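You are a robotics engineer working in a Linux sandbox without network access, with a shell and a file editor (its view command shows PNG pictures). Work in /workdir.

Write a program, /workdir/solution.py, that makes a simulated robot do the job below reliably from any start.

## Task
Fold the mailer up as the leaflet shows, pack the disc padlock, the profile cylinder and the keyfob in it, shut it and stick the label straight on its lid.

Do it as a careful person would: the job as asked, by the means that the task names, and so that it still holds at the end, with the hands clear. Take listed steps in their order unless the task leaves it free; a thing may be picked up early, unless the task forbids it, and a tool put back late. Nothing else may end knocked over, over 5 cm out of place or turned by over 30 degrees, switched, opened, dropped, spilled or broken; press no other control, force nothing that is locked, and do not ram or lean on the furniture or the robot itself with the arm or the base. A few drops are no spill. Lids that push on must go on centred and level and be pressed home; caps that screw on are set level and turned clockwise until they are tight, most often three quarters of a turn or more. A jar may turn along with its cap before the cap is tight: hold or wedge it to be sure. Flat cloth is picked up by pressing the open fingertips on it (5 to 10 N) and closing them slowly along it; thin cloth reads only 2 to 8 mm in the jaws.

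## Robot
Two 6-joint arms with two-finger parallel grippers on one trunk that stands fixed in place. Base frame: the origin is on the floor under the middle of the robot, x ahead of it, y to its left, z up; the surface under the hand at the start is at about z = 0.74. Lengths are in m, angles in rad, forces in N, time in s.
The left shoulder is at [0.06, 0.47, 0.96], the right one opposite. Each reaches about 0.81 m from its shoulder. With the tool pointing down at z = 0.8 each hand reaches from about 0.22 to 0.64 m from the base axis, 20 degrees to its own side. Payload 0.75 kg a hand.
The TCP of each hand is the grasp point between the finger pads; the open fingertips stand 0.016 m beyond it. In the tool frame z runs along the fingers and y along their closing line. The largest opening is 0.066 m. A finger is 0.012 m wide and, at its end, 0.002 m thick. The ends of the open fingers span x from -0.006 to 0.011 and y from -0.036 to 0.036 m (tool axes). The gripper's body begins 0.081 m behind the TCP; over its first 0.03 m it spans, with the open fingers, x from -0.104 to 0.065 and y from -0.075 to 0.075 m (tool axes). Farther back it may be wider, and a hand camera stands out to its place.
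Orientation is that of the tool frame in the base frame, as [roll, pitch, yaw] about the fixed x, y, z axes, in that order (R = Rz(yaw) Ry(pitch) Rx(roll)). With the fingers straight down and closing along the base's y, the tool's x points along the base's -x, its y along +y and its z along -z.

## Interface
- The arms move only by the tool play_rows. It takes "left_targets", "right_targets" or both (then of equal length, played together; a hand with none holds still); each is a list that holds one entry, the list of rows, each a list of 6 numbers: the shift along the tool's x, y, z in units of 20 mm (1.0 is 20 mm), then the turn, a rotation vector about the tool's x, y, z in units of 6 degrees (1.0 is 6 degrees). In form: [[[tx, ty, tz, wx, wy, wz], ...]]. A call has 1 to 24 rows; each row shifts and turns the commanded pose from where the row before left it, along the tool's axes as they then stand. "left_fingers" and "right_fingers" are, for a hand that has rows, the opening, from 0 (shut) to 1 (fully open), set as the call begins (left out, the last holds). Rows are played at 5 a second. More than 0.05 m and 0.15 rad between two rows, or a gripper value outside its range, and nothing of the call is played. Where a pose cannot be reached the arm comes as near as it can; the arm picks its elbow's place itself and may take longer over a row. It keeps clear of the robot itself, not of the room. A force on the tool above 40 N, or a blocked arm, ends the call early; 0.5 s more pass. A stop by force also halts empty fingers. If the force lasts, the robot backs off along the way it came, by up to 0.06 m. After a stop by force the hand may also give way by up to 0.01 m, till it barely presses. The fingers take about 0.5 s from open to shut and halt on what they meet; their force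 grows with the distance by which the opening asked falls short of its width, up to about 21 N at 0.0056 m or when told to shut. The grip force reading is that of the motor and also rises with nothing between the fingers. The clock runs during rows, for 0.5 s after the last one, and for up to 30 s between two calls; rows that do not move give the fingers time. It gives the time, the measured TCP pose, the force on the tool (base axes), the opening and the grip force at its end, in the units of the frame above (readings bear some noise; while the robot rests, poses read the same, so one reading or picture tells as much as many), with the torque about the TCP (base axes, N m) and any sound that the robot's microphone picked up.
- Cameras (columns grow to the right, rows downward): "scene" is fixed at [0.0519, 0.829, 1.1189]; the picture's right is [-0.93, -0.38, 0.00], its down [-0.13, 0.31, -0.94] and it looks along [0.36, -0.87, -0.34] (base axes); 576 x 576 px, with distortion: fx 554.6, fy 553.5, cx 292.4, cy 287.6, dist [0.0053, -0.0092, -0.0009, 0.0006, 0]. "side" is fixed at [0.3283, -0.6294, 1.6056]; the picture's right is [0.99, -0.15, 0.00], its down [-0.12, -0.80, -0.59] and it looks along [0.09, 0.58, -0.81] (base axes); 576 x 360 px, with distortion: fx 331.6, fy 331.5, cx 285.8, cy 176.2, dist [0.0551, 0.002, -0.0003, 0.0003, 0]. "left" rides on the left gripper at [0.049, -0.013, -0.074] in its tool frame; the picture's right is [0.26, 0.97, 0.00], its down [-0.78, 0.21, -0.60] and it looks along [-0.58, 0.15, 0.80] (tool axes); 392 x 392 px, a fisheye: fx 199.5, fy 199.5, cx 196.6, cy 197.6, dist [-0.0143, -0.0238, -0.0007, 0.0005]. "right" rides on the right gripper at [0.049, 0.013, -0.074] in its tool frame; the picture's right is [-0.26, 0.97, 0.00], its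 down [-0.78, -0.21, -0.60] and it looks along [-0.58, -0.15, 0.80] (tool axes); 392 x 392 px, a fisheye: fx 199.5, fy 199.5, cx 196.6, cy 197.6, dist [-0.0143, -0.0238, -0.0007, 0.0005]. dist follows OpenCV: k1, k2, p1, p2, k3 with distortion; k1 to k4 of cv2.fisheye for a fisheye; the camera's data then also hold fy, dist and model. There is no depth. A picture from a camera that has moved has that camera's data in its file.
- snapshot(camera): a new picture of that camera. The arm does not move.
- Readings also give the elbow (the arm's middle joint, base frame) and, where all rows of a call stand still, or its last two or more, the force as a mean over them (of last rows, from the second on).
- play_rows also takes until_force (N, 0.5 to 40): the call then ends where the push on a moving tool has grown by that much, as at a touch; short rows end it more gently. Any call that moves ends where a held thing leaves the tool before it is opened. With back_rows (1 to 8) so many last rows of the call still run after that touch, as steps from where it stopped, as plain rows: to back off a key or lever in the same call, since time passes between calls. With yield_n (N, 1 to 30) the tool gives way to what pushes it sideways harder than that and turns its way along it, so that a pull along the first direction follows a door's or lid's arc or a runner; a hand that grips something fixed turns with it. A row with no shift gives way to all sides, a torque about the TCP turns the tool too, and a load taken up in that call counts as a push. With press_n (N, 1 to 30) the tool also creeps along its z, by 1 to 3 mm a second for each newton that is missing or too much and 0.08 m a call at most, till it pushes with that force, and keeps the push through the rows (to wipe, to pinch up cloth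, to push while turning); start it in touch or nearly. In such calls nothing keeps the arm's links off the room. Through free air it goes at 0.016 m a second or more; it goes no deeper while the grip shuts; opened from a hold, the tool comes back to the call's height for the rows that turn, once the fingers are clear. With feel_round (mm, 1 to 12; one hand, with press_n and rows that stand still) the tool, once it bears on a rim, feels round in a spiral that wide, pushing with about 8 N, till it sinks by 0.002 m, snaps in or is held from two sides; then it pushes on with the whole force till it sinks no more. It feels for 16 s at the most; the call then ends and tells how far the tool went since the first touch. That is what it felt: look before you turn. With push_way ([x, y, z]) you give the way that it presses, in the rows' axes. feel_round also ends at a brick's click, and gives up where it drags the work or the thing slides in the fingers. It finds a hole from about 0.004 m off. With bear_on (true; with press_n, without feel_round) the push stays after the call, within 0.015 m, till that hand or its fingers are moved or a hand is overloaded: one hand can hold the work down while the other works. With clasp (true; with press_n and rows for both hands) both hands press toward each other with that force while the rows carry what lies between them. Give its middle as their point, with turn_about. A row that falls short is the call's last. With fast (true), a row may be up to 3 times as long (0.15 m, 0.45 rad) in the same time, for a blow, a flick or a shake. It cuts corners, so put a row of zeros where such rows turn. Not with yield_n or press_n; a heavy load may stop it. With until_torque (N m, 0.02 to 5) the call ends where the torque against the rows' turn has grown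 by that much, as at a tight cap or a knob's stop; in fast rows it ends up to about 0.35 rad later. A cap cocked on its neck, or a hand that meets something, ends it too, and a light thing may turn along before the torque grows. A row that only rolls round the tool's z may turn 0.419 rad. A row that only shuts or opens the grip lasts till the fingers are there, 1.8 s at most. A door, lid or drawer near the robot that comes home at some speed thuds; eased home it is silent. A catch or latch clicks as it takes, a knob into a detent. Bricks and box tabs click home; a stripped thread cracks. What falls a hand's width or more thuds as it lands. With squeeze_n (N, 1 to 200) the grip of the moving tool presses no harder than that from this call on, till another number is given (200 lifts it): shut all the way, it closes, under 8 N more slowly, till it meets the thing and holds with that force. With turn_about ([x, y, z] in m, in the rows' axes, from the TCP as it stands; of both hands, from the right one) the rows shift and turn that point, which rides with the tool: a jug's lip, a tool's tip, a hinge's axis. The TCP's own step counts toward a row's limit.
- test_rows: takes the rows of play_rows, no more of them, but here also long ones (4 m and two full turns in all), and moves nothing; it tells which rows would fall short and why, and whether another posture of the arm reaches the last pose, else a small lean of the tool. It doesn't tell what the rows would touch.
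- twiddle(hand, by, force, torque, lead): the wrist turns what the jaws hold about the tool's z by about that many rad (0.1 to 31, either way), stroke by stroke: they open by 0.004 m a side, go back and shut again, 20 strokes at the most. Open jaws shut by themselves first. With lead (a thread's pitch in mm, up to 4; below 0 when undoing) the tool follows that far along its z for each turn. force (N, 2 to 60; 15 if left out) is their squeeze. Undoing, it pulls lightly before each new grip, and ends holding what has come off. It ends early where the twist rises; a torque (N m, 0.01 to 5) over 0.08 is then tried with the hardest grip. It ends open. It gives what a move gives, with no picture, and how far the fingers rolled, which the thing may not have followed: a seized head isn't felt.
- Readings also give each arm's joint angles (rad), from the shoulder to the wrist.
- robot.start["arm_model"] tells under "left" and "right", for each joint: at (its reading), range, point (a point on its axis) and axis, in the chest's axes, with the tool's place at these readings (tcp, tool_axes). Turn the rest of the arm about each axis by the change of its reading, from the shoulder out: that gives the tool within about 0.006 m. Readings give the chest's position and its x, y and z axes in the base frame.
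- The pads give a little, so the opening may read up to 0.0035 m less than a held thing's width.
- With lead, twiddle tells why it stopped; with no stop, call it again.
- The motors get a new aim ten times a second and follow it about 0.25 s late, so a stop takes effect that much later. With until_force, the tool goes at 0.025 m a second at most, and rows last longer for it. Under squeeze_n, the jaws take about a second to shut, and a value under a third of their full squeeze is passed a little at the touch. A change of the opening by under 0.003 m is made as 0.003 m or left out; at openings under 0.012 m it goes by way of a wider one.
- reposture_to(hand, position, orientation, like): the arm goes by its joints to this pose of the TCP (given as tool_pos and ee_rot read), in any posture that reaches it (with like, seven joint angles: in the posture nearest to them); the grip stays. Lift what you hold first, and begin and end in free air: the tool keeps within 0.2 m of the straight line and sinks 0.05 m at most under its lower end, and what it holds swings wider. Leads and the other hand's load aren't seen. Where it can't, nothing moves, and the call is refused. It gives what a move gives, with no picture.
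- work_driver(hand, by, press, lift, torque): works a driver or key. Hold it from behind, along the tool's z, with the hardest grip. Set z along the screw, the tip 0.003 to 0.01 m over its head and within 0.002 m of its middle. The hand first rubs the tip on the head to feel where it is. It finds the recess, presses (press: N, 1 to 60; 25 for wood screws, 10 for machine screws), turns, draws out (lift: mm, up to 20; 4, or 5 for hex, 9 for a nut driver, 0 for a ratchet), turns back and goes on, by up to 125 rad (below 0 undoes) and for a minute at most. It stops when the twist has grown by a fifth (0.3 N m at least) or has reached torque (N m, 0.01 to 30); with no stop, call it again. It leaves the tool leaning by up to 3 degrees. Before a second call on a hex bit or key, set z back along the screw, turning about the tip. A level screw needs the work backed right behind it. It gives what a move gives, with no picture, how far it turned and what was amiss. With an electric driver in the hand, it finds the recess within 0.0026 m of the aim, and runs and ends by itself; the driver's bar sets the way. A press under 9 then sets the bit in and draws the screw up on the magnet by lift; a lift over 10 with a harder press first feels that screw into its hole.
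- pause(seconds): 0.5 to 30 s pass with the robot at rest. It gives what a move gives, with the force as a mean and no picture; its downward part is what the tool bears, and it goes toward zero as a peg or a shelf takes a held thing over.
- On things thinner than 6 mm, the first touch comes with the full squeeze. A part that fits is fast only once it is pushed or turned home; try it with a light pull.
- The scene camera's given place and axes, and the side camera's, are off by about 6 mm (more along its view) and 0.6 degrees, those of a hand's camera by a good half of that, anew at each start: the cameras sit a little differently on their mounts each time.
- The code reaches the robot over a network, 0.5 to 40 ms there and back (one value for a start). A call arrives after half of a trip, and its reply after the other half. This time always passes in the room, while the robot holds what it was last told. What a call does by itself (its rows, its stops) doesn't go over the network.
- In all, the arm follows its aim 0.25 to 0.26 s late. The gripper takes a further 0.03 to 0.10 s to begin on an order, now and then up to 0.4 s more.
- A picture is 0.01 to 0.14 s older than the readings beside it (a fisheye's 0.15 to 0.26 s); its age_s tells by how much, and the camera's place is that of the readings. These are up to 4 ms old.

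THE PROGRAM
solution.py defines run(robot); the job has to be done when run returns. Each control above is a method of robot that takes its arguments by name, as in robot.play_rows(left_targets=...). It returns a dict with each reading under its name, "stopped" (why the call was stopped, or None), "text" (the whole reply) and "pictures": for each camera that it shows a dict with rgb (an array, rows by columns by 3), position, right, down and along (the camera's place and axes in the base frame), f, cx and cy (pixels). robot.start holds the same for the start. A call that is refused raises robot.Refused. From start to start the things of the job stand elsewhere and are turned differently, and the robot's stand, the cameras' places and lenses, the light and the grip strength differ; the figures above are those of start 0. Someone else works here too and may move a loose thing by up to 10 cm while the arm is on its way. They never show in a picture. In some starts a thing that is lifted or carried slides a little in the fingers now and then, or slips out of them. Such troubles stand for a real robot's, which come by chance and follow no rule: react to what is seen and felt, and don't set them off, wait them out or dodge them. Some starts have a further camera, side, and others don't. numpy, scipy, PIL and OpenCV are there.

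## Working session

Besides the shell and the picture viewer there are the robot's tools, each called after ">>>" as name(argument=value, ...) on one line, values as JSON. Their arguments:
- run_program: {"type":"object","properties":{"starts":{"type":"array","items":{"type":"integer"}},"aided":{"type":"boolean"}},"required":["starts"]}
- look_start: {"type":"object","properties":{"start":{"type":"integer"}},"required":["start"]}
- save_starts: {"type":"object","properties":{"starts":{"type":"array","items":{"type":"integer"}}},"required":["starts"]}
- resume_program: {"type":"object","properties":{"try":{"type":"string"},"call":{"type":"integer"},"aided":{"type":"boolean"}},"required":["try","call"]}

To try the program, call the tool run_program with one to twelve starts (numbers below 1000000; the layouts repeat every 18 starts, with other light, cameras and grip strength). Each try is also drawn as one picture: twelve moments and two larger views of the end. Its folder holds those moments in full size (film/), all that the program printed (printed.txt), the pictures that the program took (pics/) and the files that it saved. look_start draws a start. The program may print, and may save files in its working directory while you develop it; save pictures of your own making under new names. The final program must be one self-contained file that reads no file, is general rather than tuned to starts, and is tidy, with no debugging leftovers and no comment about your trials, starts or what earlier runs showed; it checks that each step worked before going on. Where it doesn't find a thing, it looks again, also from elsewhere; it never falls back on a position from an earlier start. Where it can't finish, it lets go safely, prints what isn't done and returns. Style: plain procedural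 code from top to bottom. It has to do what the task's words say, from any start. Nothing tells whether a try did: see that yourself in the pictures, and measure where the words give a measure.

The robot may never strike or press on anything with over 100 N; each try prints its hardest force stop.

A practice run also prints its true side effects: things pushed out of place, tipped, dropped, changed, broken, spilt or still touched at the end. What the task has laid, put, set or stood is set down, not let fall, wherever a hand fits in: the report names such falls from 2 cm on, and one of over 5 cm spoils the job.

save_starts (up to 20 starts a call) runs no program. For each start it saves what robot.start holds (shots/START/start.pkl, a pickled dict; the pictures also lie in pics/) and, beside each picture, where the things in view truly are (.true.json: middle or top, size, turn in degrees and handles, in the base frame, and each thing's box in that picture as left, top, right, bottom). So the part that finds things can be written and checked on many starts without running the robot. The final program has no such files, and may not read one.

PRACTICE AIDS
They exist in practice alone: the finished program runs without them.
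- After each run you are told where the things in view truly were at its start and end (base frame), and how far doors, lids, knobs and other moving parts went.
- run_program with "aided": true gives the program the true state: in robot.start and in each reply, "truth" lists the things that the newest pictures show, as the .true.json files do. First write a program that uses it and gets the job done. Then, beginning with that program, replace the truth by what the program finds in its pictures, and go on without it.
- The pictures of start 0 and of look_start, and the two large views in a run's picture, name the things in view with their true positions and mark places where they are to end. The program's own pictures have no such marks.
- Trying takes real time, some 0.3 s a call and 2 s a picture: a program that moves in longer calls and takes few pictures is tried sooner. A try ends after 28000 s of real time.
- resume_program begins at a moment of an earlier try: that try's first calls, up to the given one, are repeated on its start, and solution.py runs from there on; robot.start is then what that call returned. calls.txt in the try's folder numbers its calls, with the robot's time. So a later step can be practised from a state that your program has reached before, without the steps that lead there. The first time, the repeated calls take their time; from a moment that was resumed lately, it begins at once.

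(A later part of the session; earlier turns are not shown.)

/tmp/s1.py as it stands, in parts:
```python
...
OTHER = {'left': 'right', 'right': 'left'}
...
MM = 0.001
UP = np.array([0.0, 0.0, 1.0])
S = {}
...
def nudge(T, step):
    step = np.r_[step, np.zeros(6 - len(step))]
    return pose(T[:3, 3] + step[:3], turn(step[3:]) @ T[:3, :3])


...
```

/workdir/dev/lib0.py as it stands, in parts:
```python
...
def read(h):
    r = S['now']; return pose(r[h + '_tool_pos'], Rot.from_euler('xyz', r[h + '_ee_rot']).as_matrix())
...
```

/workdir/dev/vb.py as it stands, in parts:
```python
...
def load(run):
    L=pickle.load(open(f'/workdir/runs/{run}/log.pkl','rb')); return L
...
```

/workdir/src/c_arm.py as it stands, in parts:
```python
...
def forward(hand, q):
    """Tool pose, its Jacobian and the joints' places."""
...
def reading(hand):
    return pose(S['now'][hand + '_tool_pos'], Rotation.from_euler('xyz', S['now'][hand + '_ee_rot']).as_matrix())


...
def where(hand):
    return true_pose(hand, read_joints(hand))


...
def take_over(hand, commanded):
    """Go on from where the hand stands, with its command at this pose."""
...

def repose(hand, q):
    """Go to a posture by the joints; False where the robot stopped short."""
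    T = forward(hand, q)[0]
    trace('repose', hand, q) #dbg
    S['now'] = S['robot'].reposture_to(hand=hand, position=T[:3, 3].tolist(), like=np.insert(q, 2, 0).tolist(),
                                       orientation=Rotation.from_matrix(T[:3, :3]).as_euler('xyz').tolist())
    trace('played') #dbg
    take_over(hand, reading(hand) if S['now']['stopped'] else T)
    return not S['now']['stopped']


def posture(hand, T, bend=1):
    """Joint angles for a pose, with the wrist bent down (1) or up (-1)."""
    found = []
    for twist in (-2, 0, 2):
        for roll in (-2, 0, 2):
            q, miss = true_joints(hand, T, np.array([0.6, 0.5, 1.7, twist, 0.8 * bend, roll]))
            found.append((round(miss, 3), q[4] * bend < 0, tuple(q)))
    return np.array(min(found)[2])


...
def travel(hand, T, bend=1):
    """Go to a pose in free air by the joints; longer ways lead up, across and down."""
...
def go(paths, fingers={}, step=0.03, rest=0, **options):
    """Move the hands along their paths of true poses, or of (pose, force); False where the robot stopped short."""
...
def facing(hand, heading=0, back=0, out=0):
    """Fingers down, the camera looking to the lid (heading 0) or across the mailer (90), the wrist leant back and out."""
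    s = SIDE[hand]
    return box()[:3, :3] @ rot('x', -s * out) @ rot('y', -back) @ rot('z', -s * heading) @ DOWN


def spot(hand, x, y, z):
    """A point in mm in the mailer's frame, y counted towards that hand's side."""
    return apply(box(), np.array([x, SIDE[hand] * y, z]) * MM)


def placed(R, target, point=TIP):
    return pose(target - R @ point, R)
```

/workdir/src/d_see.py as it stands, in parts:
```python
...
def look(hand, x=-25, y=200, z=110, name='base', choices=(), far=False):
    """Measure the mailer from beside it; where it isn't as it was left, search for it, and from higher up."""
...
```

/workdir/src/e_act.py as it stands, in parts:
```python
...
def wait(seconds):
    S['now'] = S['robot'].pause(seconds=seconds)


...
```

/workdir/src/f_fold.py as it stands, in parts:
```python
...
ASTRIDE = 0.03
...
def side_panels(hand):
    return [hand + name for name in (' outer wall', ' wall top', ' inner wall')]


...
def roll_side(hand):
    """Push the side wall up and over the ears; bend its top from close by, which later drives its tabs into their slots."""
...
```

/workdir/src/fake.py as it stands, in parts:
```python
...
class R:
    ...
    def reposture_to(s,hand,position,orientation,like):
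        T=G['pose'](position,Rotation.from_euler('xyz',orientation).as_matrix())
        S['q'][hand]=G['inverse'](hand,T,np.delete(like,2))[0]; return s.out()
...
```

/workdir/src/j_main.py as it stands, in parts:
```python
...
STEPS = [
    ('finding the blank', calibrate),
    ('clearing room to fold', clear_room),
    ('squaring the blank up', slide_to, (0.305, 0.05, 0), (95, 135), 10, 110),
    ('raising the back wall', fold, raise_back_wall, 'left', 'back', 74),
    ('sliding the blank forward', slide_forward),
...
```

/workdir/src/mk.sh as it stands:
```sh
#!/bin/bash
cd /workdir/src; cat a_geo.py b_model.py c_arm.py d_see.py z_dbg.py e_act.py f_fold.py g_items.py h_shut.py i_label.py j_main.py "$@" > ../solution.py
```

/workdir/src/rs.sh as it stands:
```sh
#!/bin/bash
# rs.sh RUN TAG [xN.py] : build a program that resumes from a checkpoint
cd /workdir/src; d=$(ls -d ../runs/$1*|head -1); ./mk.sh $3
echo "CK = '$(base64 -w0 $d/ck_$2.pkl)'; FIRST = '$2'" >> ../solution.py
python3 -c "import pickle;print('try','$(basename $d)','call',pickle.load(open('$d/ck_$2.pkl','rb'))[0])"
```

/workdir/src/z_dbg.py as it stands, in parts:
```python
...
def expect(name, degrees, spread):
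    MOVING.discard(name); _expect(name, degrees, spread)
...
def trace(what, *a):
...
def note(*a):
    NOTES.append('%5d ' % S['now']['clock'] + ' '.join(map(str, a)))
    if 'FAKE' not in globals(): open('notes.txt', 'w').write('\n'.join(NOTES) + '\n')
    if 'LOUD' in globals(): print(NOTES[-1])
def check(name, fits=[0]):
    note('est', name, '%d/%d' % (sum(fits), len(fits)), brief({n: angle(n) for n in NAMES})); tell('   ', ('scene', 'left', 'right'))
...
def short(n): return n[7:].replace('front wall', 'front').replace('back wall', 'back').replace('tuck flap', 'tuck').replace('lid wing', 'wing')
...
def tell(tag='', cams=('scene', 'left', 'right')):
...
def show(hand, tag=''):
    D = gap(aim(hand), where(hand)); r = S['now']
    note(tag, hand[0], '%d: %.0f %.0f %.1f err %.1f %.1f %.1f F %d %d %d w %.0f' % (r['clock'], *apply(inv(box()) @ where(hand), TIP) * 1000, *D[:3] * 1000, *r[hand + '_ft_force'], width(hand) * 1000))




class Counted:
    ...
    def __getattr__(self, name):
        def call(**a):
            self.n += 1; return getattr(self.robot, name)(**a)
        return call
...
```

>>> resume_program(try="071_start0", call=594, aided=true)

```text
start 0: the program ran to its end; ended at 842 s after 28 calls; force stops 0; side effects: none; picture: runs/072_start0/film.png
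truly, at the start (base frame, m): mailer middle [0.303, -0.057, 0.741], turned -99.0 degrees; disc padlock middle [0.339, 0.295, 0.749], turned 136.0 degrees; mailer inside top [0.307, -0.058, 0.743], turned -99.0 degrees; profile cylinder middle [0.463, 0.396, 0.748], turned 71.0 degrees; keyfob middle [0.546, 0.231, 0.748], turned -11.0 degrees; label middle [0.437, -0.392, 0.815], turned -122.0 degrees; mailer right outer wall middle [0.282, -0.193, 0.741], turned to 0.0 degrees (shut 90.0, open 0.0); mailer right back ear middle [0.376, -0.197, 0.741], turned to 0.0 degrees (shut 90.0, open 0.0); mailer back wall middle [0.397, -0.072, 0.741], turned to -0.0 degrees (shut 90.0, open 0.0); mailer right wall top middle [0.277, -0.229, 0.741], turned to 0.0 degrees (shut 90.0, open 0.0); mailer left inner wall middle [0.335, 0.151, 0.741], turned to 0.0 degrees (shut 90.0, open 0.0); mailer right front ear middle [0.191, -0.169, 0.741], turned to -0.0 degrees (shut 90.0, open 0.0); mailer front wall middle [0.209, -0.043, 0.741], turned to 0.0 degrees (shut 90.0, open 0.0); mailer right inner wall middle [0.271, -0.265, 0.741], turned to 0.0 degrees (shut 90.0, open 0.0); mailer left wall top middle [0.33, 0.115, 0.741], turned to 0.0 degrees (shut 90.0, open 0.0); mailer right lid wing middle [0.472, -0.201, 0.741], turned to 0.0 degrees (shut 90.0, open 0.0)
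truly, at the end (base frame, m): mailer middle [0.403, 0.087, 0.741], turned -88.0 degrees; disc padlock middle [0.343, 0.516, 0.749], turned 90.0 degrees; mailer inside top [0.407, 0.087, 0.743], turned -88.0 degrees; profile cylinder middle [0.504, 0.457, 0.748], turned 0.0 degrees; keyfob middle [0.444, 0.536, 0.748], turned 1.0 degrees; label middle [0.437, -0.392, 0.815], turned -122.0 degrees; mailer tuck flap middle [0.454, 0.088, 0.958], turned to 0.0 degrees (shut 90.0, open 0.0); mailer left lid wing middle [0.456, 0.205, 0.869], turned to 0.1 degrees (shut 90.0, open 0.0); mailer right lid wing middle [0.463, -0.029, 0.869], turned to 0.1 degrees (shut 90.0, open 0.0); mailer lid middle [0.459, 0.088, 0.868], turned to 2.5 degrees (shut 90.0, open 0.0); mailer left wall top middle [0.399, 0.187, 0.808], turned to 93.5 degrees (shut 90.0, open 0.0); mailer left inner wall middle [0.4, 0.183, 0.775], turned to 85.9 degrees (shut 90.0, open 0.0); mailer left outer wall middle [0.399, 0.19, 0.775], turned to 89.6 degrees (shut 90.0, open 0.0); mailer left front ear middle [0.364, 0.185, 0.775], turned to 89.5 degrees (shut 90.0, open 0.0); mailer left back ear middle [0.433, 0.188, 0.773], turned to 89.6 degrees (shut 90.0, open 0.0); mailer right front ear middle [0.371, -0.013, 0.775], turned to 93.2 degrees (shut 90.0, open 0.0)
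truly, parts that move: mailer right outer wall turns from 90 (shut) to 0 (open) degrees: 0 at the start, -1.4 to 2.2 on the way, 0 at the end; mailer right back ear turns from 90 (shut) to 0 (open) degrees: 0 at the start, -13.7 to 162.8 on the way, 89.9 at the end; mailer back wall turns from 90 (shut) to 0 (open) degrees: -0 at the start, -0 to 91 on the way, 91 at the end; mailer right wall top turns from 90 (shut) to 0 (open) degrees: 0 at the start, -0.2 to 2.3 on the way, 0 at the end; mailer left inner wall turns from 90 (shut) to 0 (open) degrees: 0 at the start, 0 to 111.4 on the way, 85.9 at the end; mailer right front ear turns from 90 (shut) to 0 (open) degrees: -0 at the start, -14.9 to 166.3 on the way, 93.2 at the end; mailer front wall turns from 90 (shut) to 0 (open) degrees: 0 at the start, 0 to 91.1 on the way, 88 at the end; mailer right inner wall turns from 90 (shut) to 0 (open) degrees: 0 at the start, 0 to 1.2 on the way, 0.9 at the end
Stopped at x: it did not work. Not done: x, locking the left side, lifting the right side, rolling the right side in, locking the right side, packing the profile cylinder, packing the keyfob, packing the disc padlock, folding the right wing, folding the left wing, shutting the lid, sticking the label on.
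time 842.1 retries []
```

```bash
cat $(ls -d /workdir/runs/*/|tail -1)notes.txt | cut -c1-170
```

```text
  809 share left 0.85 fit028 [0.4   0.089 0.03 ]  0/0
  809 == step 11 x
  809 TRUE before (3 -3 0 tilt 0) front=87 LOW=90 LWT=82 LIW=97 LFE=90 RFE=93
  818 0 l 818: -4 100 69.0 err -1.1 1.9 -2.0 F 0 1 19 w 0
  824 0 l 824: -4 100 68.7 err -1.0 1.9 -2.3 F 3 -2 26 w 0
  831 0 l 831: -5 101 68.6 err -1.6 3.0 -2.5 F 2 0 29 w 0
  835 TRUE pressed (3 -2 0 tilt 0) back=91 front=87 lid=2 LOW=90 LWT=94 LIW=86 LBE=90 LFE=90
  842 end
```

```bash
cd /workdir/src; python3 - <<'E'
s=open('c_arm.py').read()
a=s.index('def repose'); b=s.index('def posture')
s=s[:a]+'''def repose(hand, q, halvings=2):
    """Go to a posture by the joints, in shorter moves where it is refused; False where the robot stopped short."""
    T = forward(hand, q)[0]
    trace('repose', hand, q) #dbg
    try:
        S['now'] = S['robot'].reposture_to(hand=hand, position=T[:3, 3].tolist(), like=np.insert(q, 2, 0).tolist(),
                                           orientation=Rotation.from_matrix(T[:3, :3]).as_euler('xyz').tolist())
    except S['robot'].Refused:
        note('refused', hand, q) #dbg
        return halvings > 0 and all(repose(hand, stop, halvings - 1) for stop in ((S['q'][hand] + q) / 2, q))
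    trace('played') #dbg
    take_over(hand, reading(hand) if S['now']['stopped'] else T)
    return not S['now']['stopped']


'''+s[b:]
open('c_arm.py','w').write(s)
s=open('z_dbg.py').read()
s=s.replace("""            self.n += 1; return getattr(self.robot, name)(**a)""","""            r = getattr(self.robot, name)(**a); self.n += 1; return r""")
open('z_dbg.py','w').write(s)
E
cat > x27.py <<'E'


def lock_side(hand):
    T = placed(facing(hand, 180, 0, 0), spot(hand, -28, 100, 15))
    go({hand: T}, {hand: ASTRIDE}); tell('near')
    go({hand: [T, nudge(T, UP * 0.003), nudge(T, UP * 0.007)]}, {hand: 0}, rest=5)
    show(hand, S['clicks']); tell('squeezed')
    go({hand: where(hand)}, {hand: 0.022}, rest=2); show(hand, S['clicks']); tell('opened')


def xp(hand):
    roll_side(hand); tell('released')
    for name, d in zip(side_panels('left'), (90, 72, 106)): expect(name, d, 1)
    look(hand); check('left outer wall')
    T = placed(facing(hand, 90, 20, 0), spot(hand, -3, 98, 72))
    travel(hand, nudge(T, UP * 0.03))
    go({hand: nudge(T, UP * 0.008)}, {hand: 0}, rest=2)
    for force in (0, 5, 10, 15, 20, 25, 30):
        go({hand: (T, -UP * force)}, step=0.004, rest=1)
        show(hand, S['clicks']); tell(force)
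    go({hand: [T, nudge(T, UP * 0.03)]}); tell('end')
STEPS[11] = ('x', xp, 'left'); LAST = 12
E
./rs.sh 071_start0 11 x27.py
```

```text
try 071_start0 call 491
```

>>> resume_program(try="071_start0", call=491, aided=true)

```text
start 0: the program ran to its end; ended at 789 s after 109 calls; force stops 0; side effects: none; picture: runs/073_start0/film.png
truly, at the start (base frame, m): mailer middle [0.303, -0.057, 0.741], turned -99.0 degrees; disc padlock middle [0.339, 0.295, 0.749], turned 136.0 degrees; mailer inside top [0.307, -0.058, 0.743], turned -99.0 degrees; profile cylinder middle [0.463, 0.396, 0.748], turned 71.0 degrees; keyfob middle [0.546, 0.231, 0.748], turned -11.0 degrees; label middle [0.437, -0.392, 0.815], turned -122.0 degrees; mailer right outer wall middle [0.282, -0.193, 0.741], turned to 0.0 degrees (shut 90.0, open 0.0); mailer right back ear middle [0.376, -0.197, 0.741], turned to 0.0 degrees (shut 90.0, open 0.0); mailer back wall middle [0.397, -0.072, 0.741], turned to -0.0 degrees (shut 90.0, open 0.0); mailer right wall top middle [0.277, -0.229, 0.741], turned to 0.0 degrees (shut 90.0, open 0.0); mailer left inner wall middle [0.335, 0.151, 0.741], turned to 0.0 degrees (shut 90.0, open 0.0); mailer right front ear middle [0.191, -0.169, 0.741], turned to -0.0 degrees (shut 90.0, open 0.0); mailer front wall middle [0.209, -0.043, 0.741], turned to 0.0 degrees (shut 90.0, open 0.0); mailer right inner wall middle [0.271, -0.265, 0.741], turned to 0.0 degrees (shut 90.0, open 0.0); mailer left wall top middle [0.33, 0.115, 0.741], turned to 0.0 degrees (shut 90.0, open 0.0); mailer right lid wing middle [0.472, -0.201, 0.741], turned to 0.0 degrees (shut 90.0, open 0.0)
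truly, at the end (base frame, m): mailer middle [0.402, 0.086, 0.741], turned -88.0 degrees; disc padlock middle [0.343, 0.516, 0.749], turned 90.0 degrees; mailer inside top [0.406, 0.086, 0.743], turned -88.0 degrees; profile cylinder middle [0.504, 0.457, 0.748], turned 0.0 degrees; keyfob middle [0.444, 0.536, 0.748], turned 1.0 degrees; label middle [0.437, -0.392, 0.815], turned -122.0 degrees; mailer tuck flap middle [0.478, 0.088, 0.958], turned to 0.0 degrees (shut 90.0, open 0.0); mailer left lid wing middle [0.471, 0.205, 0.869], turned to -2.0 degrees (shut 90.0, open 0.0); mailer right lid wing middle [0.477, -0.029, 0.869], turned to 0.1 degrees (shut 90.0, open 0.0); mailer lid middle [0.473, 0.088, 0.868], turned to 2.7 degrees (shut 90.0, open 0.0); mailer left inner wall middle [0.399, 0.197, 0.809], turned to 58.7 degrees (shut 90.0, open 0.0); mailer left wall top middle [0.398, 0.23, 0.798], turned to 54.5 degrees (shut 90.0, open 0.0); mailer left front ear middle [0.363, 0.185, 0.776], turned to 89.5 degrees (shut 90.0, open 0.0); mailer left back ear middle [0.436, 0.187, 0.776], turned to 89.3 degrees (shut 90.0, open 0.0); mailer right front ear middle [0.369, -0.013, 0.776], turned to 93.3 degrees (shut 90.0, open 0.0); mailer left outer wall middle [0.398, 0.21, 0.768], turned to 51.8 degrees (shut 90.0, open 0.0)
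truly, parts that move: mailer right outer wall turns from 90 (shut) to 0 (open) degrees: 0 at the start, -1.4 to 2.2 on the way, 0 at the end; mailer right back ear turns from 90 (shut) to 0 (open) degrees: 0 at the start, -13.7 to 162.8 on the way, 89.5 at the end; mailer back wall turns from 90 (shut) to 0 (open) degrees: -0 at the start, -0 to 84.2 on the way, 84.2 at the end; mailer right wall top turns from 90 (shut) to 0 (open) degrees: 0 at the start, -0.2 to 2.3 on the way, 0.1 at the end; mailer left inner wall turns from 90 (shut) to 0 (open) degrees: 0 at the start, 0 to 110.8 on the way, 58.7 at the end; mailer right front ear turns from 90 (shut) to 0 (open) degrees: -0 at the start, -14.9 to 166.3 on the way, 93.3 at the end; mailer front wall turns from 90 (shut) to 0 (open) degrees: 0 at the start, 0 to 91.5 on the way, 85.8 at the end; mailer right inner wall turns from 90 (shut) to 0 (open) degrees: 0 at the start, 0 to 1.2 on the way, 1 at the end
Stopped at x: the way of the left arm is blocked. Not done: x, locking the left side, lifting the right side, rolling the right side in, locking the right side, packing the profile cylinder, packing the keyfob, packing the disc padlock, folding the right wing, folding the left wing, shutting the lid, sticking the label on.
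time 788.9 retries []
```

```bash
cat $(ls -d /workdir/runs/*/|tail -1)notes.txt | cut -c1-170
```

```text
  696 == step 11 x
  729 TRUE level (1 -5 0 tilt 0) back=75 front=91 LOW=90 LWT=49 LIW=20 LBE=96 LFE=95 LW=4 RBE=92 RFE=94
  750 TRUE astride (2 -5 1 tilt 0) back=92 front=87 LOW=90 LWT=98 LIW=62 LBE=92 LFE=92 RBE=90 RFE=94
  751 TRUE near (2 -5 1 tilt 0) back=92 front=87 LOW=90 LWT=98 LIW=62 LBE=92 LFE=91 RBE=90 RFE=94
  753 0 l 753: -28 100 21.3 err -0.2 -0.3 -0.7 F 2 -3 -7 w 8
  753 TRUE squeezed (2 -4 0 tilt 0) back=93 front=86 LOW=90 LWT=69 LIW=111 LBE=90 LFE=90 RBE=90 RFE=93
  754 0 l 754: -28 98 21.0 err 0.6 -1.6 -0.3 F -6 4 2 w 23
  754 TRUE opened (2 -4 0 tilt 0) back=92 front=85 LOW=89 LWT=71 LIW=99 LBE=90 LFE=90 RBE=90 RFE=93
  762 TRUE released (2 -3 0 tilt 0) back=84 front=86 lid=3 LOW=52 LWT=54 LIW=59 LBE=89 LFE=90 LW=-2 RBE=90 RFE=93
  770 share left 0.74 fit028 [0.395 0.099 0.032]  0/0
  770 est left outer wall 0/1 back=84 front=88 lid=3 LOW=93 LWT=72 LIW=106 LBE=90 LFE=90 LW=6 RBE=92 RFE=89
  770 TRUE     (7 -13 0 tilt 0) back=85 front=85 lid=3 LOW=52 LWT=54 LIW=59 LFE=90 LW=-2 RBE=90 RFE=93
  774 refused left [ 0.8317  0.2925  1.9383 -0.3933  0.6959 -0.4484]
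  775 refused left [ 0.8317  0.2925  1.9383 -0.3933  0.6959 -0.4484]
  776 refused left [ 0.8317  0.2925  1.9383 -0.3933  0.6959 -0.4484]
  780 refused left [ 0.8317  0.2925  1.9383 -0.3933  0.6959 -0.4484]
  781 refused left [ 0.8317  0.2925  1.9383 -0.3933  0.6959 -0.4484]
  782 refused left [ 0.8317  0.2925  1.9383 -0.3933  0.6959 -0.4484]
  788 end
```

```bash
cd /workdir/src; sed -i "s/F %d %d %d w %.0f'/F %d %d %d w %.1f'/" z_dbg.py; cat > x27.py <<'E'


def lock_side(hand):
    for d in (0, 1.5, 3, 5, 8):
        T = placed(facing(hand, 180, 0, 0), spot(hand, -28, 100, 15))
        go({hand: T}, {hand: ASTRIDE})
        go({hand: [T, nudge(T, UP * 0.003), nudge(T, UP * 0.007)]}, {hand: 0}, rest=5)
        show(hand, S['clicks']); tell('squeezed')
        T = where(hand)
        go({hand: T}, {hand: 0}, rest=4, squeeze_n=6); show(hand, S['clicks']); tell('light')
        if d: go({hand: (nudge(T, -UP * d * MM), -UP * min(8, 2 * d))}, rest=1); show(hand, S['clicks']); tell('dragged %s' % d)
        go({hand: where(hand)}, {hand: 0.022}, rest=2, squeeze_n=200); show(hand, S['clicks'])
        if tell('opened')['left inner wall'] > 101 or S['clicks']: break


def xp(hand):
    roll_side(hand); tell('released')
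    for name, d in zip(side_panels('left'), (90, 72, 106)): expect(name, d, 1)
    look(hand); look(OTHER[hand]); check('left outer wall')
    T = placed(facing(hand, 90, 20, 0), spot(hand, -3, 98, 72))
    travel(hand, nudge(T, UP * 0.03))
    go({hand: nudge(T, UP * 0.008)}, {hand: 0}, rest=2)
    for force in (0, 5, 10, 15, 20, 25, 30):
        go({hand: (T, -UP * force)}, step=0.004, rest=1)
        show(hand, S['clicks']); tell(force)
    go({hand: [T, nudge(T, UP * 0.03)]}); tell('end')
STEPS[11] = ('x', xp, 'left'); LAST = 12
E
./rs.sh 071_start0 11 x27.py
```

```text
try 071_start0 call 491
```

>>> resume_program(try="071_start0", call=491, aided=true)

```text
start 0: the program ran to its end; ended at 813 s after 154 calls; force stops 0; side effects: none; picture: runs/074_start0/film.png
truly, at the start (base frame, m): mailer middle [0.303, -0.057, 0.741], turned -99.0 degrees; disc padlock middle [0.339, 0.295, 0.749], turned 136.0 degrees; mailer inside top [0.307, -0.058, 0.743], turned -99.0 degrees; profile cylinder middle [0.463, 0.396, 0.748], turned 71.0 degrees; keyfob middle [0.546, 0.231, 0.748], turned -11.0 degrees; label middle [0.437, -0.392, 0.815], turned -122.0 degrees; mailer right outer wall middle [0.282, -0.193, 0.741], turned to 0.0 degrees (shut 90.0, open 0.0); mailer right back ear middle [0.376, -0.197, 0.741], turned to 0.0 degrees (shut 90.0, open 0.0); mailer back wall middle [0.397, -0.072, 0.741], turned to -0.0 degrees (shut 90.0, open 0.0); mailer right wall top middle [0.277, -0.229, 0.741], turned to 0.0 degrees (shut 90.0, open 0.0); mailer left inner wall middle [0.335, 0.151, 0.741], turned to 0.0 degrees (shut 90.0, open 0.0); mailer right front ear middle [0.191, -0.169, 0.741], turned to -0.0 degrees (shut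 90.0, open 0.0); mailer front wall middle [0.209, -0.043, 0.741], turned to 0.0 degrees (shut 90.0, open 0.0); mailer right inner wall middle [0.271, -0.265, 0.741], turned to 0.0 degrees (shut 90.0, open 0.0); mailer left wall top middle [0.33, 0.115, 0.741], turned to 0.0 degrees (shut 90.0, open 0.0); mailer right lid wing middle [0.472, -0.201, 0.741], turned to 0.0 degrees (shut 90.0, open 0.0)
truly, at the end (base frame, m): mailer middle [0.403, 0.087, 0.741], turned -89.0 degrees; disc padlock middle [0.343, 0.516, 0.749], turned 90.0 degrees; mailer inside top [0.407, 0.087, 0.743], turned -89.0 degrees; profile cylinder middle [0.504, 0.457, 0.748], turned 0.0 degrees; keyfob middle [0.444, 0.536, 0.748], turned 1.0 degrees; label middle [0.437, -0.392, 0.815], turned -122.0 degrees; mailer tuck flap middle [0.479, 0.088, 0.958], turned to 0.0 degrees (shut 90.0, open 0.0); mailer left lid wing middle [0.472, 0.205, 0.869], turned to -0.7 degrees (shut 90.0, open 0.0); mailer right lid wing middle [0.477, -0.029, 0.869], turned to 0.1 degrees (shut 90.0, open 0.0); mailer lid middle [0.475, 0.088, 0.868], turned to 2.7 degrees (shut 90.0, open 0.0); mailer left inner wall middle [0.401, 0.201, 0.81], turned to 65.6 degrees (shut 90.0, open 0.0); mailer left wall top middle [0.4, 0.233, 0.796], turned to 46.5 degrees (shut 90.0, open 0.0); mailer right front ear middle [0.369, -0.013, 0.776], turned to 93.3 degrees (shut 90.0, open 0.0); mailer left front ear middle [0.365, 0.187, 0.776], turned to 88.0 degrees (shut 90.0, open 0.0); mailer left back ear middle [0.438, 0.189, 0.776], turned to 86.7 degrees (shut 90.0, open 0.0); mailer right back ear middle [0.443, -0.013, 0.776], turned to 89.4 degrees (shut 90.0, open 0.0)
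truly, parts that move: mailer right outer wall turns from 90 (shut) to 0 (open) degrees: 0 at the start, 0 to 1.2 on the way, 0 at the end; mailer right back ear turns from 90 (shut) to 0 (open) degrees: 0 at the start, 0 to 92.5 on the way, 89.4 at the end; mailer back wall turns from 90 (shut) to 0 (open) degrees: -0 at the start, -0 to 84.3 on the way, 84.3 at the end; mailer right wall top turns from 90 (shut) to 0 (open) degrees: 0 at the start, 0 to 0.1 on the way, 0 at the end; mailer left inner wall turns from 90 (shut) to 0 (open) degrees: 0 at the start, 0 to 111 on the way, 65.6 at the end; mailer right front ear turns from 90 (shut) to 0 (open) degrees: -0 at the start, -0 to 93.5 on the way, 93.3 at the end; mailer front wall turns from 90 (shut) to 0 (open) degrees: 0 at the start, 0 to 91.1 on the way, 85.9 at the end; mailer right inner wall turns from 90 (shut) to 0 (open) degrees: 0 at the start, 0 to 1.1 on the way, 0.9 at the end
Stopped at x: it did not work. Not done: x, locking the left side, lifting the right side, rolling the right side in, locking the right side, packing the profile cylinder, packing the keyfob, packing the disc padlock, folding the right wing, folding the left wing, shutting the lid, sticking the label on.
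time 813.1 retries []
```

```bash
cat $(ls -d /workdir/runs/*/|tail -1)notes.txt | cut -c1-120
```

```text
  696 == step 11 x
  729 TRUE level (3 -4 0 tilt 0) back=75 front=90 LOW=90 LWT=49 LIW=20 LBE=96 LFE=95 LW=4 RBE=92 RFE=94
  750 TRUE astride (3 -4 0 tilt 0) back=91 front=86 LOW=90 LWT=98 LIW=61 LBE=92 LFE=92 RBE=90 RFE=94
  753 0 l 753: -29 100 21.5 err -0.5 0.1 -0.5 F 1 -1 -5 w 8.4
  753 TRUE squeezed (3 -3 -1 tilt 0) back=92 front=86 LOW=90 LWT=69 LIW=111 LBE=90 LFE=90 RBE=90 RFE=93
  755 0 l 755: -28 100 20.7 err 0.5 0.2 -0.8 F -5 4 1 w 8.9
  755 TRUE light (3 -3 -1 tilt 0) back=91 front=84 LOW=90 LWT=69 LIW=111 LBE=90 LFE=90 RBE=89 RFE=93
  756 0 l 756: -28 99 20.8 err 0.2 -1.6 0.1 F -4 3 2 w 22.0
  756 TRUE opened (3 -3 -1 tilt 0) back=91 front=84 LOW=89 LWT=71 LIW=100 LBE=90 LFE=90 RBE=89 RFE=93
  760 0 l 760: -30 101 19.2 err -1.5 0.7 -2.8 F 0 -2 -9 w 8.4
  760 TRUE squeezed (2 -3 -1 tilt 1) back=93 front=84 LOW=90 LWT=69 LIW=111 LBE=90 LFE=90 RBE=89 RFE=93
  762 0 l 762: -30 101 18.2 err -0.0 -0.1 -1.0 F -5 5 0 w 8.7
  762 TRUE light (2 -3 -1 tilt 1) back=92 front=84 LOW=90 LWT=69 LIW=111 LBE=90 LFE=90 RBE=89 RFE=93
  763 0 l 763: -29 101 15.5 err 0.3 -0.0 -2.2 F -1 1 3 w 8.9
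  763 TRUE dragged 1.5 (2 -3 -1 tilt 0) back=92 front=85 LOW=90 LWT=69 LIW=111 LBE=90 LFE=90 RBE=89 RFE=93
  764 0 l 764: -29 99 15.6 err 0.4 -1.5 0.1 F -5 3 2 w 22.0
  764 TRUE opened (2 -3 -1 tilt 0) back=91 front=86 LOW=89 LWT=70 LIW=102 LBE=90 LFE=90 RBE=89 RFE=93
  772 TRUE released (3 -2 -1 tilt 0) back=85 front=86 LOW=52 LWT=52 LIW=63 LBE=89 LFE=89 RBE=89 RFE=93
  780 share left 0.77 fit028 [0.397 0.101 0.025]  0/0
  787 share right 0.88 fit029 [0.397 0.088 0.032]  0/0
  787 est left outer wall 0/1 back=84 front=87 LOW=82 LWT=65 LIW=106 LBE=90 LFE=90 RBE=86 RFE=86
  787 TRUE     (6 -1 -1 tilt 0) front=86 LOW=52 LWT=52 LIW=63 LFE=89 RFE=93
  795 0 l 795: -3 97 71.9 err 0.3 -0.4 -0.1 F 0 -1 6 w 0.0
  795 TRUE 0 (6 -1 -1 tilt 0) back=85 front=86 LOW=52 LWT=53 LIW=64 LBE=90 LFE=89 RFE=93
  797 0 l 797: -3 97 71.7 err 0.2 -0.7 -0.3 F 1 -3 10 w 0.0
  797 TRUE 5 (6 -1 -1 tilt 0) back=85 front=86 LOW=52 LWT=53 LIW=65 LBE=90 LFE=89 RFE=93
  798 0 l 798: -3 97 71.3 err 0.2 -0.8 -0.7 F 1 -4 13 w 0.0
  798 TRUE 10 (6 -1 -1 tilt 0) back=85 front=86 LOW=52 LWT=52 LIW=66 LBE=90 LFE=89 RFE=93
  799 0 l 799: -3 98 70.7 err 0.3 0.5 -1.3 F 2 0 16 w 0.0
  799 TRUE 15 (6 -1 -1 tilt 0) back=85 front=86 LOW=51 LWT=49 LIW=69 LBE=88 LFE=89 RFE=93
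  800 0 l 800: -3 99 70.5 err 0.3 1.4 -1.5 F 2 -1 20 w 0.0
  800 TRUE 20 (6 -1 -1 tilt 0) back=86 front=86 LOW=50 LWT=48 LIW=71 LBE=87 LFE=89 RFE=93
  801 0 l 801: -3 100 69.7 err 0.1 1.7 -2.3 F 0 0 26 w 0.0
  801 TRUE 25 (6 -1 -1 tilt 0) back=88 front=86 LOW=50 LWT=45 LIW=74 LBE=86 LFE=88 RFE=93
  802 0 l 802: -3 100 69.5 err 0.1 2.1 -2.5 F 3 -1 29 w 0.0
  802 TRUE 30 (6 -1 -1 tilt 0) back=88 front=86 LOW=50 LWT=45 LIW=75 LBE=86 LFE=87 RFE=93
  806 TRUE end (6 -1 -1 tilt 0) back=85 front=86 lid=3 LOW=49 LWT=46 LIW=66 LBE=87 LFE=88 RFE=93
  813 end
```

```bash
cd /workdir/runs; for d in 05[3-9]* 06*; do [ -f $d/notes.txt ] && { echo "## $d"; grep -E "TRUE" $d/notes.txt | grep -E "[LR]WT=(6[6-9]|7[0-9]|8[0-9]) [LR]IW=(9[5-9]|1[01][0-9])" | sed -E 's/\(.*\)//; s/ (back|lid|front|LBE|LFE|RBE|RFE|LW|RW|LOW|ROW)=-?[0-9]+//g; s/TRUE //; s/ +/ /g' | head -14 | tr '\n' ';'; echo; }; done; grep -n "def \|^STEPS" ../src/x2[0-5].py | cut -c1-100 | head -40
```

```text
## 058_start1

## 058_start15
 789 LWT=80 LIW=99; 874 level LWT=80 LIW=100 RWT=67 RIW=23; 908 LWT=81 LIW=99 RWT=80 RIW=99;
## 058_start3

## 059_start3

## 060_start3

## 061_start3

## 062_start3

## 063_start3
 813 squeezed LWT=68 LIW=112; 817 LWT=68 LIW=112; 818 LWT=68 LIW=112; 819 LWT=68 LIW=112; 820 LWT=68 LIW=112; 824 squeezed LWT=67 LIW=113; 828 LWT=68 LIW=112; 829 LWT=69 LIW=111; 830 LWT=69 LIW=111; 835 squeezed LWT=67 LIW=113; 839 LWT=68 LIW=112; 840 LWT=69 LIW=111; 841 LWT=69 LIW=111;
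## 064_start3
 812 near LWT=66 LIW=102; 814 squeezed LWT=66 LIW=114; 817 dragged LWT=66 LIW=114;
## 065_start15
 787 squeezed LWT=70 LIW=110; 790 dragged LWT=74 LIW=106; 791 open LWT=74 LIW=105; 793 open LWT=74 LIW=105; 794 open LWT=74 LIW=105; 795 up LWT=74 LIW=105;
## 066_start3
 822 squeezed LWT=68 LIW=112; 824 dragged LWT=68 LIW=112; 825 dragged LWT=68 LIW=112; 827 dragged LWT=69 LIW=111;
## 067_start3
 825 dragged LWT=67 LIW=113; 826 dragged LWT=68 LIW=112;
## 068_start3
 817 down LWT=66 LIW=114; 821 released LWT=66 LIW=114; 833 front LWT=66 LIW=113; 835 4 LWT=67 LIW=113; 836 8 LWT=67 LIW=113; 837 12 LWT=67 LIW=113;
## 069_start3
 815 squeezed LWT=69 LIW=111; 818 dragged LWT=80 LIW=100; 819 dragged LWT=80 LIW=100; 820 dragged LWT=80 LIW=100; 822 open LWT=80 LIW=99; 823 open LWT=80 LIW=99; 824 up LWT=80 LIW=99; 830 pressed LWT=80 LIW=99; 831 pressed LWT=82 LIW=98;
../src/x20.py:1:def lock_side(hand):
../src/x20.py:18:STEPS[11] = ('x', roll_side, 'left'); LAST = 12
../src/x21.py:3:def lock_side(hand):
../src/x21.py:19:STEPS[11] = ('x', roll_side, 'left'); LAST = 12
../src/x22.py:3:def push_through(hand, path, limit=14):
../src/x22.py:14:def lock_side(hand):
../src/x22.py:25:STEPS[11] = ('x', roll_side, 'left'); LAST = 12
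../src/x23.py:3:def roll_side(hand):
../src/x23.py:26:def lock_side(hand):
../src/x23.py:43:STEPS[11] = ('x', roll_side, 'left'); LAST = 12
../src/x24.py:3:def lock_side(hand):
../src/x24.py:18:STEPS[11] = ('x', roll_side, 'left'); LAST = 12
../src/x25.py:3:def lock_side(hand):
../src/x25.py:18:STEPS[11] = ('x', roll_side, 'left'); LAST = 12
```

```bash
cd /workdir/runs; cat ../src/x25.py; tail -22 068_start3/notes.txt | cut -c1-110; grep -h "pressed\|^  8[23]. . l" 069_start3/notes.txt | cut -c1-110 | tail -9
```

```text
def lock_side(hand):
    holder = OTHER[hand]
    T = placed(facing(hand, 180, 0, 0), spot(hand, -20, 100, 15))
    close_in(hand, T, 0.028); tell('near')
    go({hand: [T, nudge(T, UP * 0.003), nudge(T, UP * 0.007)]}, {hand: 0}, rest=5)
    show(hand); tell('squeezed')
    T = nudge(where(hand), -UP * 0.002)
    go({hand: (T, -UP * 12)}, rest=1); show(hand); tell('down')
    release(holder); tell('released')
    grip_front(holder, 86, 33, 8); tell('front')
    held, ahead = aim(holder), box()[:3, 0]
    for f in (4, 8, 12):
        go({hand: (nudge(T, -UP * 0.003), -UP * 16 - ahead * f), holder: (nudge(held, ahead * 0.004), -UP * 6 + ahead * f)}, rest=1); show(hand, S['clicks']); tell(f)
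    go({hand: (T, -UP * 8), holder: (nudge(held, ahead * 0.003), -UP * 8)})
    go({hand: where(hand)}, {hand: 0.022}, squeeze_n=200); tell('open')
STEPS[11] = ('x', roll_side, 'left'); LAST = 12
  756 == step 11 x
  791 TRUE high (-3 -2 0 tilt 0) back=74 front=91 LOW=90 LWT=46 LIW=66 LBE=96 LFE=95 LW=4 RBE=94 RFE=93
  808 TRUE pulled (-3 -1 0 tilt 0) back=92 front=86 LOW=90 LWT=49 LIW=64 LBE=92 LFE=93 RBE=91 RFE=93
  809 TRUE astride (-4 -1 0 tilt 0) back=91 front=86 LOW=87 LWT=64 LIW=76 LBE=92 LFE=91 RBE=90 RFE=93
  813 TRUE near (-3 -1 0 tilt 0) back=93 front=87 LOW=89 LWT=65 LIW=102 LBE=90 LFE=90 RBE=90 RFE=93
  815  l 815: -23 100 19.1 err -2.7 -0.0 -2.9 F 0 -2 -9 w 8
  815 TRUE squeezed (-4 1 -1 tilt 1) back=93 front=84 LOW=90 LWT=65 LIW=114 LBE=90 LFE=90 RBE=90 RFE=93
  817  l 817: -24 101 14.6 err -0.8 0.8 -2.5 F 2 -1 16 w 8
  817 TRUE down (-5 1 -1 tilt 0) back=91 front=85 LOW=90 LWT=66 LIW=114 LBE=90 LFE=90 RBE=89 RFE=93
  821 TRUE released (-5 1 -1 tilt 0) back=91 front=86 lid=2 LOW=90 LWT=66 LIW=114 LBE=90 LFE=90 RBE=90 RFE=93
  833 TRUE front (-4 1 0 tilt 0) back=91 front=89 LOW=90 LWT=66 LIW=113 LBE=90 LFE=90 LW=-4 RBE=90 RFE=93
  835 0 l 835: -23 101 14.3 err -0.7 1.1 0.2 F 9 -2 24 w 8
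  835 TRUE 4 (-3 2 0 tilt 0) back=91 front=91 LOW=90 LWT=67 LIW=113 LBE=90 LFE=90 LW=-4 RBE=90 RFE=93
  836 0 l 836: -26 102 13.9 err -2.9 1.7 -0.2 F 9 2 19 w 9
  836 TRUE 8 (2 4 4 tilt 0) back=91 front=91 LOW=90 LWT=67 LIW=113 LBE=90 LFE=90 LW=-4 RBE=90 RFE=93
  837    ! 837.8 stopped in row 3 (right hand): the arm was blocked; the commanded pose is now the measured on
  837 0 l 837: -28 103 13.3 err 0.0 0.0 0.0 F 1 -1 0 w 9
  837 TRUE 12 (2 6 5 tilt 0) back=91 front=91 LOW=90 LWT=67 LIW=113 LBE=90 LFE=90 RBE=90 RFE=93
  840 TRUE open (-1 1 0 tilt 1) back=91 front=90 LOW=89 LWT=58 LIW=108 LBE=90 LFE=90 LW=-4 RBE=90 RFE=93
  854 end
  820 2 l 820: -31 100 6.2 err -2.3 0.4 -2.9 F 0 0 8 w 9
  830 2 l 830: -11 95 71.0 err -1.3 -1.7 0.0 F 0 0 4 w 50
  830 TRUE pressed (-3 1 -2 tilt 0) back=93 front=88 LOW=90 LWT=80 LIW=99 LBE=90 LFE=90 RBE=88 RFE=93
  831 2 l 831: -11 96 70.5 err -1.3 -1.5 -0.5 F 4 -4 13 w 50
  831 TRUE pressed (-3 1 -2 tilt 0) back=92 front=87 LOW=90 LWT=82 LIW=98 LBE=90 LFE=90 RBE=88 RFE=93
  833 2 l 833: -11 95 69.4 err -1.4 -1.7 -1.6 F 0 -1 18 w 50
  833 TRUE pressed (-3 1 -2 tilt 0) back=92 front=87 LOW=90 LWT=90 LIW=89 LBE=90 LFE=90 RBE=88 RFE=93
  834 2 l 834: -11 95 68.9 err -1.4 -1.7 -2.1 F 7 -8 26 w 50
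  834 TRUE pressed (-3 1 -2 tilt 0) back=92 front=87 LOW=90 LWT=95 LIW=86 LBE=90 LFE=90 RBE=88 RFE=93
```

```bash
cd /workdir/runs; python3 - <<'E'
import pickle,numpy as np
for run in ('069_start3','070_start3','071_start1','071_start2','071_start0'):
    L=[e[1] for e in pickle.load(open(run+'/log.pkl','rb')) if e[0]=='move']
    for h in ('left','right'):
        out=[];n=0
        for a,r in zip(L,L[1:]):
            w=r[h+'_gripper_width']
            if 0.006<w<0.012 and r[h+'_tool_pos'][2]<0.79 and r['clock']>650 and r['clock']<1000:
                if not 0.006<a[h+'_gripper_width']<0.012: out.append('|'); n=0
                n+=1
                if n<5: out.append('%.1f/%.0f%s'%(w*1000,r[h+'_finger_force'],'C'*r['text'].count('click')))
        if out: print(run,h,' '.join(out))
E
```

```text
069_start3 left | 8.3/27 8.9/7 9.2/4CC 9.2/6
070_start3 left | 8.3/27 8.9/7 9.2/5CC
070_start3 right | 8.3/27 8.9/7 9.2/4CC
071_start1 left | 8.1/27 9.0/7 9.0/5CC
071_start1 right | 8.1/27 9.0/7 9.0/5CC
071_start2 left | 8.1/33 9.0/7 9.0/7CC
071_start2 right | 8.1/33 9.0/7 9.2/6CC
071_start0 left | 8.4/21 8.9/7 8.9/6 9.1/6 | 8.6/21 8.9/7 8.9/6 9.1/6 | 8.4/21 8.9/7 8.9/6 9.3/6 | 8.6/21 8.9/7 8.9/7 8.9/6 | 8.6/21 8.9/7 8.9/8 8.9/5 | 8.6/20 8.9/7 8.9/6 9.1/6
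```

```bash
cd /workdir/src; cat > x27.py <<'E'


def lock_side(hand):
    wait(30); tell('dwelt')
    for n in range(2):
        T = placed(facing(hand, 180, 0, 0), spot(hand, -28, 100, 18))
        go({hand: T}, {hand: ASTRIDE})
        go({hand: [T, nudge(T, UP * 0.003), nudge(T, UP * 0.007)]}, {hand: 0}, rest=3)
        show(hand, S['clicks']); tell('squeezed')
        T = where(hand)
        go({hand: T}, {hand: 0}, rest=1, squeeze_n=6); show(hand, S['clicks']); tell('light')
        for k, (N, push) in enumerate(((6, 8), (10, 13), (3, 5), (14, 19), (18, 24))):
            if S['clicks']: break
            go({hand: (nudge(T, -UP * 0.0035 * (k + 1)), -UP * push)}, {hand: 0}, rest=1, squeeze_n=N); show(hand, S['clicks']); tell('dragged %s' % N)
        go({hand: where(hand)}, {hand: 0.022}, rest=2, squeeze_n=200); show(hand, S['clicks']); tell('opened')
        if S['clicks']: break
STEPS[11] = ('x', roll_side, 'left'); LAST = 12
E
./rs.sh 071_start0 11 x27.py
```

```text
try 071_start0 call 491
```

>>> resume_program(try="071_start0", call=491, aided=true)

```text
start 0: the program ran to its end; ended at 809 s after 103 calls; force stops 0; side effects: none; picture: runs/075_start0/film.png
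truly, at the start (base frame, m): mailer middle [0.303, -0.057, 0.741], turned -99.0 degrees; disc padlock middle [0.339, 0.295, 0.749], turned 136.0 degrees; mailer inside top [0.307, -0.058, 0.743], turned -99.0 degrees; profile cylinder middle [0.463, 0.396, 0.748], turned 71.0 degrees; keyfob middle [0.546, 0.231, 0.748], turned -11.0 degrees; label middle [0.437, -0.392, 0.815], turned -122.0 degrees; mailer right outer wall middle [0.282, -0.193, 0.741], turned to 0.0 degrees (shut 90.0, open 0.0); mailer right back ear middle [0.376, -0.197, 0.741], turned to 0.0 degrees (shut 90.0, open 0.0); mailer back wall middle [0.397, -0.072, 0.741], turned to -0.0 degrees (shut 90.0, open 0.0); mailer right wall top middle [0.277, -0.229, 0.741], turned to 0.0 degrees (shut 90.0, open 0.0); mailer left inner wall middle [0.335, 0.151, 0.741], turned to 0.0 degrees (shut 90.0, open 0.0); mailer right front ear middle [0.191, -0.169, 0.741], turned to -0.0 degrees (shut 90.0, open 0.0); mailer front wall middle [0.209, -0.043, 0.741], turned to 0.0 degrees (shut 90.0, open 0.0); mailer right inner wall middle [0.271, -0.265, 0.741], turned to 0.0 degrees (shut 90.0, open 0.0); mailer left wall top middle [0.33, 0.115, 0.741], turned to 0.0 degrees (shut 90.0, open 0.0); mailer right lid wing middle [0.472, -0.201, 0.741], turned to 0.0 degrees (shut 90.0, open 0.0)
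truly, at the end (base frame, m): mailer middle [0.404, 0.087, 0.741], turned -89.0 degrees; disc padlock middle [0.343, 0.516, 0.749], turned 90.0 degrees; mailer inside top [0.408, 0.087, 0.743], turned -89.0 degrees; profile cylinder middle [0.504, 0.457, 0.748], turned 0.0 degrees; keyfob middle [0.444, 0.536, 0.748], turned 1.0 degrees; label middle [0.437, -0.392, 0.815], turned -122.0 degrees; mailer tuck flap middle [0.455, 0.088, 0.958], turned to 0.0 degrees (shut 90.0, open 0.0); mailer left lid wing middle [0.459, 0.205, 0.869], turned to -2.7 degrees (shut 90.0, open 0.0); mailer right lid wing middle [0.463, -0.029, 0.869], turned to 0.1 degrees (shut 90.0, open 0.0); mailer lid middle [0.46, 0.088, 0.868], turned to 2.4 degrees (shut 90.0, open 0.0); mailer left wall top middle [0.402, 0.187, 0.809], turned to 82.6 degrees (shut 90.0, open 0.0); mailer left inner wall middle [0.402, 0.183, 0.776], turned to 96.8 degrees (shut 90.0, open 0.0); mailer left outer wall middle [0.402, 0.19, 0.775], turned to 89.6 degrees (shut 90.0, open 0.0); mailer right front ear middle [0.371, -0.012, 0.775], turned to 93.3 degrees (shut 90.0, open 0.0); mailer front wall middle [0.341, 0.085, 0.775], turned to 87.9 degrees (shut 90.0, open 0.0); mailer right back ear middle [0.439, -0.013, 0.773], turned to 89.5 degrees (shut 90.0, open 0.0)
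truly, parts that move: mailer right outer wall turns from 90 (shut) to 0 (open) degrees: 0 at the start, 0 to 0.7 on the way, 0 at the end; mailer right back ear turns from 90 (shut) to 0 (open) degrees: 0 at the start, 0 to 92.5 on the way, 89.5 at the end; mailer back wall turns from 90 (shut) to 0 (open) degrees: -0 at the start, -0 to 91.1 on the way, 91.1 at the end; mailer right wall top turns from 90 (shut) to 0 (open) degrees: 0 at the start, 0 to 0.1 on the way, 0 at the end; mailer left inner wall turns from 90 (shut) to 0 (open) degrees: 0 at the start, 0 to 110.7 on the way, 96.8 at the end; mailer right front ear turns from 90 (shut) to 0 (open) degrees: -0 at the start, -0 to 93.5 on the way, 93.3 at the end; mailer front wall turns from 90 (shut) to 0 (open) degrees: 0 at the start, 0 to 91.6 on the way, 87.9 at the end; mailer right inner wall turns from 90 (shut) to 0 (open) degrees: 0 at the start, 0 to 1.1 on the way, 0.9 at the end
Stopped at x: it did not work. Not done: x, locking the left side, lifting the right side, rolling the right side in, locking the right side, packing the profile cylinder, packing the keyfob, packing the disc padlock, folding the right wing, folding the left wing, shutting the lid, sticking the label on.
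time 809.2 retries []
```

```bash
cat $(ls -d /workdir/runs/*/|tail -1)notes.txt | cut -c1-100
```

```text
  696 == step 11 x
  729 TRUE level (2 -5 0 tilt 0) back=75 front=91 LOW=90 LWT=48 LIW=20 LBE=96 LFE=95 LW=4 RBE=92 RFE
  750 TRUE astride (2 -6 1 tilt 0) back=92 front=86 LOW=90 LWT=98 LIW=62 LBE=92 LFE=92 RBE=90 RFE=94
  780 TRUE dwelt (1 -5 0 tilt 0) back=91 front=86 LOW=89 LWT=98 LIW=64 LFE=90 RBE=90 RFE=93
  783 0 l 783: -27 100 24.4 err 1.3 0.3 -0.6 F 4 -4 -7 w 8.4
  783 TRUE squeezed (3 -4 -1 tilt 1) back=92 front=86 LOW=90 LWT=69 LIW=111 LBE=90 LFE=90 RBE=89 RFE
  784 0 l 784: -27 100 23.1 err 0.1 0.0 -1.3 F -6 4 0 w 8.9
  784 TRUE light (3 -4 -1 tilt 0) back=92 front=86 LOW=90 LWT=69 LIW=111 LBE=90 LFE=90 RBE=89 RFE=93
  786 0 l 786: -26 100 19.2 err 0.7 -0.0 -1.7 F 0 0 9 w 8.9
  786 TRUE dragged 6 (3 -4 -1 tilt 0) back=92 front=86 LOW=90 LWT=70 LIW=110 LBE=90 LFE=90 RBE=88 RF
  787 0 l 787: -26 100 15.3 err 0.4 0.2 -2.1 F 2 0 13 w 8.9
  787 TRUE dragged 10 (3 -4 -1 tilt 0) back=92 front=86 LOW=90 LWT=70 LIW=110 LBE=90 LFE=90 RBE=88 R
  789 0 l 789: -28 101 11.1 err -1.3 0.4 -2.7 F -1 -1 6 w 9.1
  789 TRUE dragged 3 (3 -3 -1 tilt 0) back=92 front=86 LOW=90 LWT=70 LIW=110 LBE=90 LFE=90 RBE=88 RF
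  791 0 l 791: -29 101 4.9 err -2.3 0.7 -5.4 F 3 -4 14 w 8.7
  791 TRUE dragged 14 (3 -3 -1 tilt 0) back=92 front=86 LOW=90 LWT=70 LIW=110 LBE=90 LFE=90 RBE=88 R
  792 0 l 792: -29 101 4.4 err -2.3 0.5 -2.4 F 2 -2 24 w 8.4
  792 TRUE dragged 18 (3 -3 -1 tilt 0) back=92 front=86 LOW=90 LWT=72 LIW=108 LBE=90 LFE=90 RBE=88 R
  795 2 l 795: -30 104 2.3 err -0.7 3.4 -2.0 F 1 0 6 w 21.5
  795 TRUE opened (3 -4 -1 tilt 0) back=92 front=88 LOW=90 LWT=83 LIW=97 LBE=90 LFE=90 RBE=89 RFE=93
  809 end
```

```bash
cd /workdir/src; cat > x27.py <<'E'


def lock_side(hand):
    wait(20)
    for n in range(3):
        T = placed(facing(hand, 180, 0, 0), spot(hand, -28, 100, 15))
        go({hand: T}, {hand: ASTRIDE if n == 0 else 0.016})
        go({hand: [T, nudge(T, UP * 0.003), nudge(T, UP * 0.007)]}, {hand: 0}, rest=3)
        show(hand, S['clicks']); tell('squeezed')
        T = where(hand)
        if n == 0:
            go({hand: T}, {hand: 0}, rest=1, squeeze_n=6); show(hand, S['clicks']); tell('light')
        elif n == 1:
            go({hand: (nudge(T, -UP * 0.006), -UP * 8)}, {hand: 0}, rest=1, squeeze_n=6); show(hand, S['clicks']); tell('light drag')
        else:
            go({hand: (nudge(T, -UP * 0.005), -UP * 25)}, {hand: 0}, rest=1); show(hand, S['clicks']); tell('hard drag')
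        for w in (0.0105, 0.0125, 0.016):
            go({hand: (where(hand), -UP * 2)}, {hand: w}, rest=3); show(hand, S['clicks']); tell('opened')
            if S['clicks']: break
        go({hand: where(hand)}, {hand: 0.022 if S['clicks'] else 0.016}, squeeze_n=200)
        if S['clicks']: break
LAST = 16
E
./rs.sh 071_start0 11 x27.py
```

```text
try 071_start0 call 491
```

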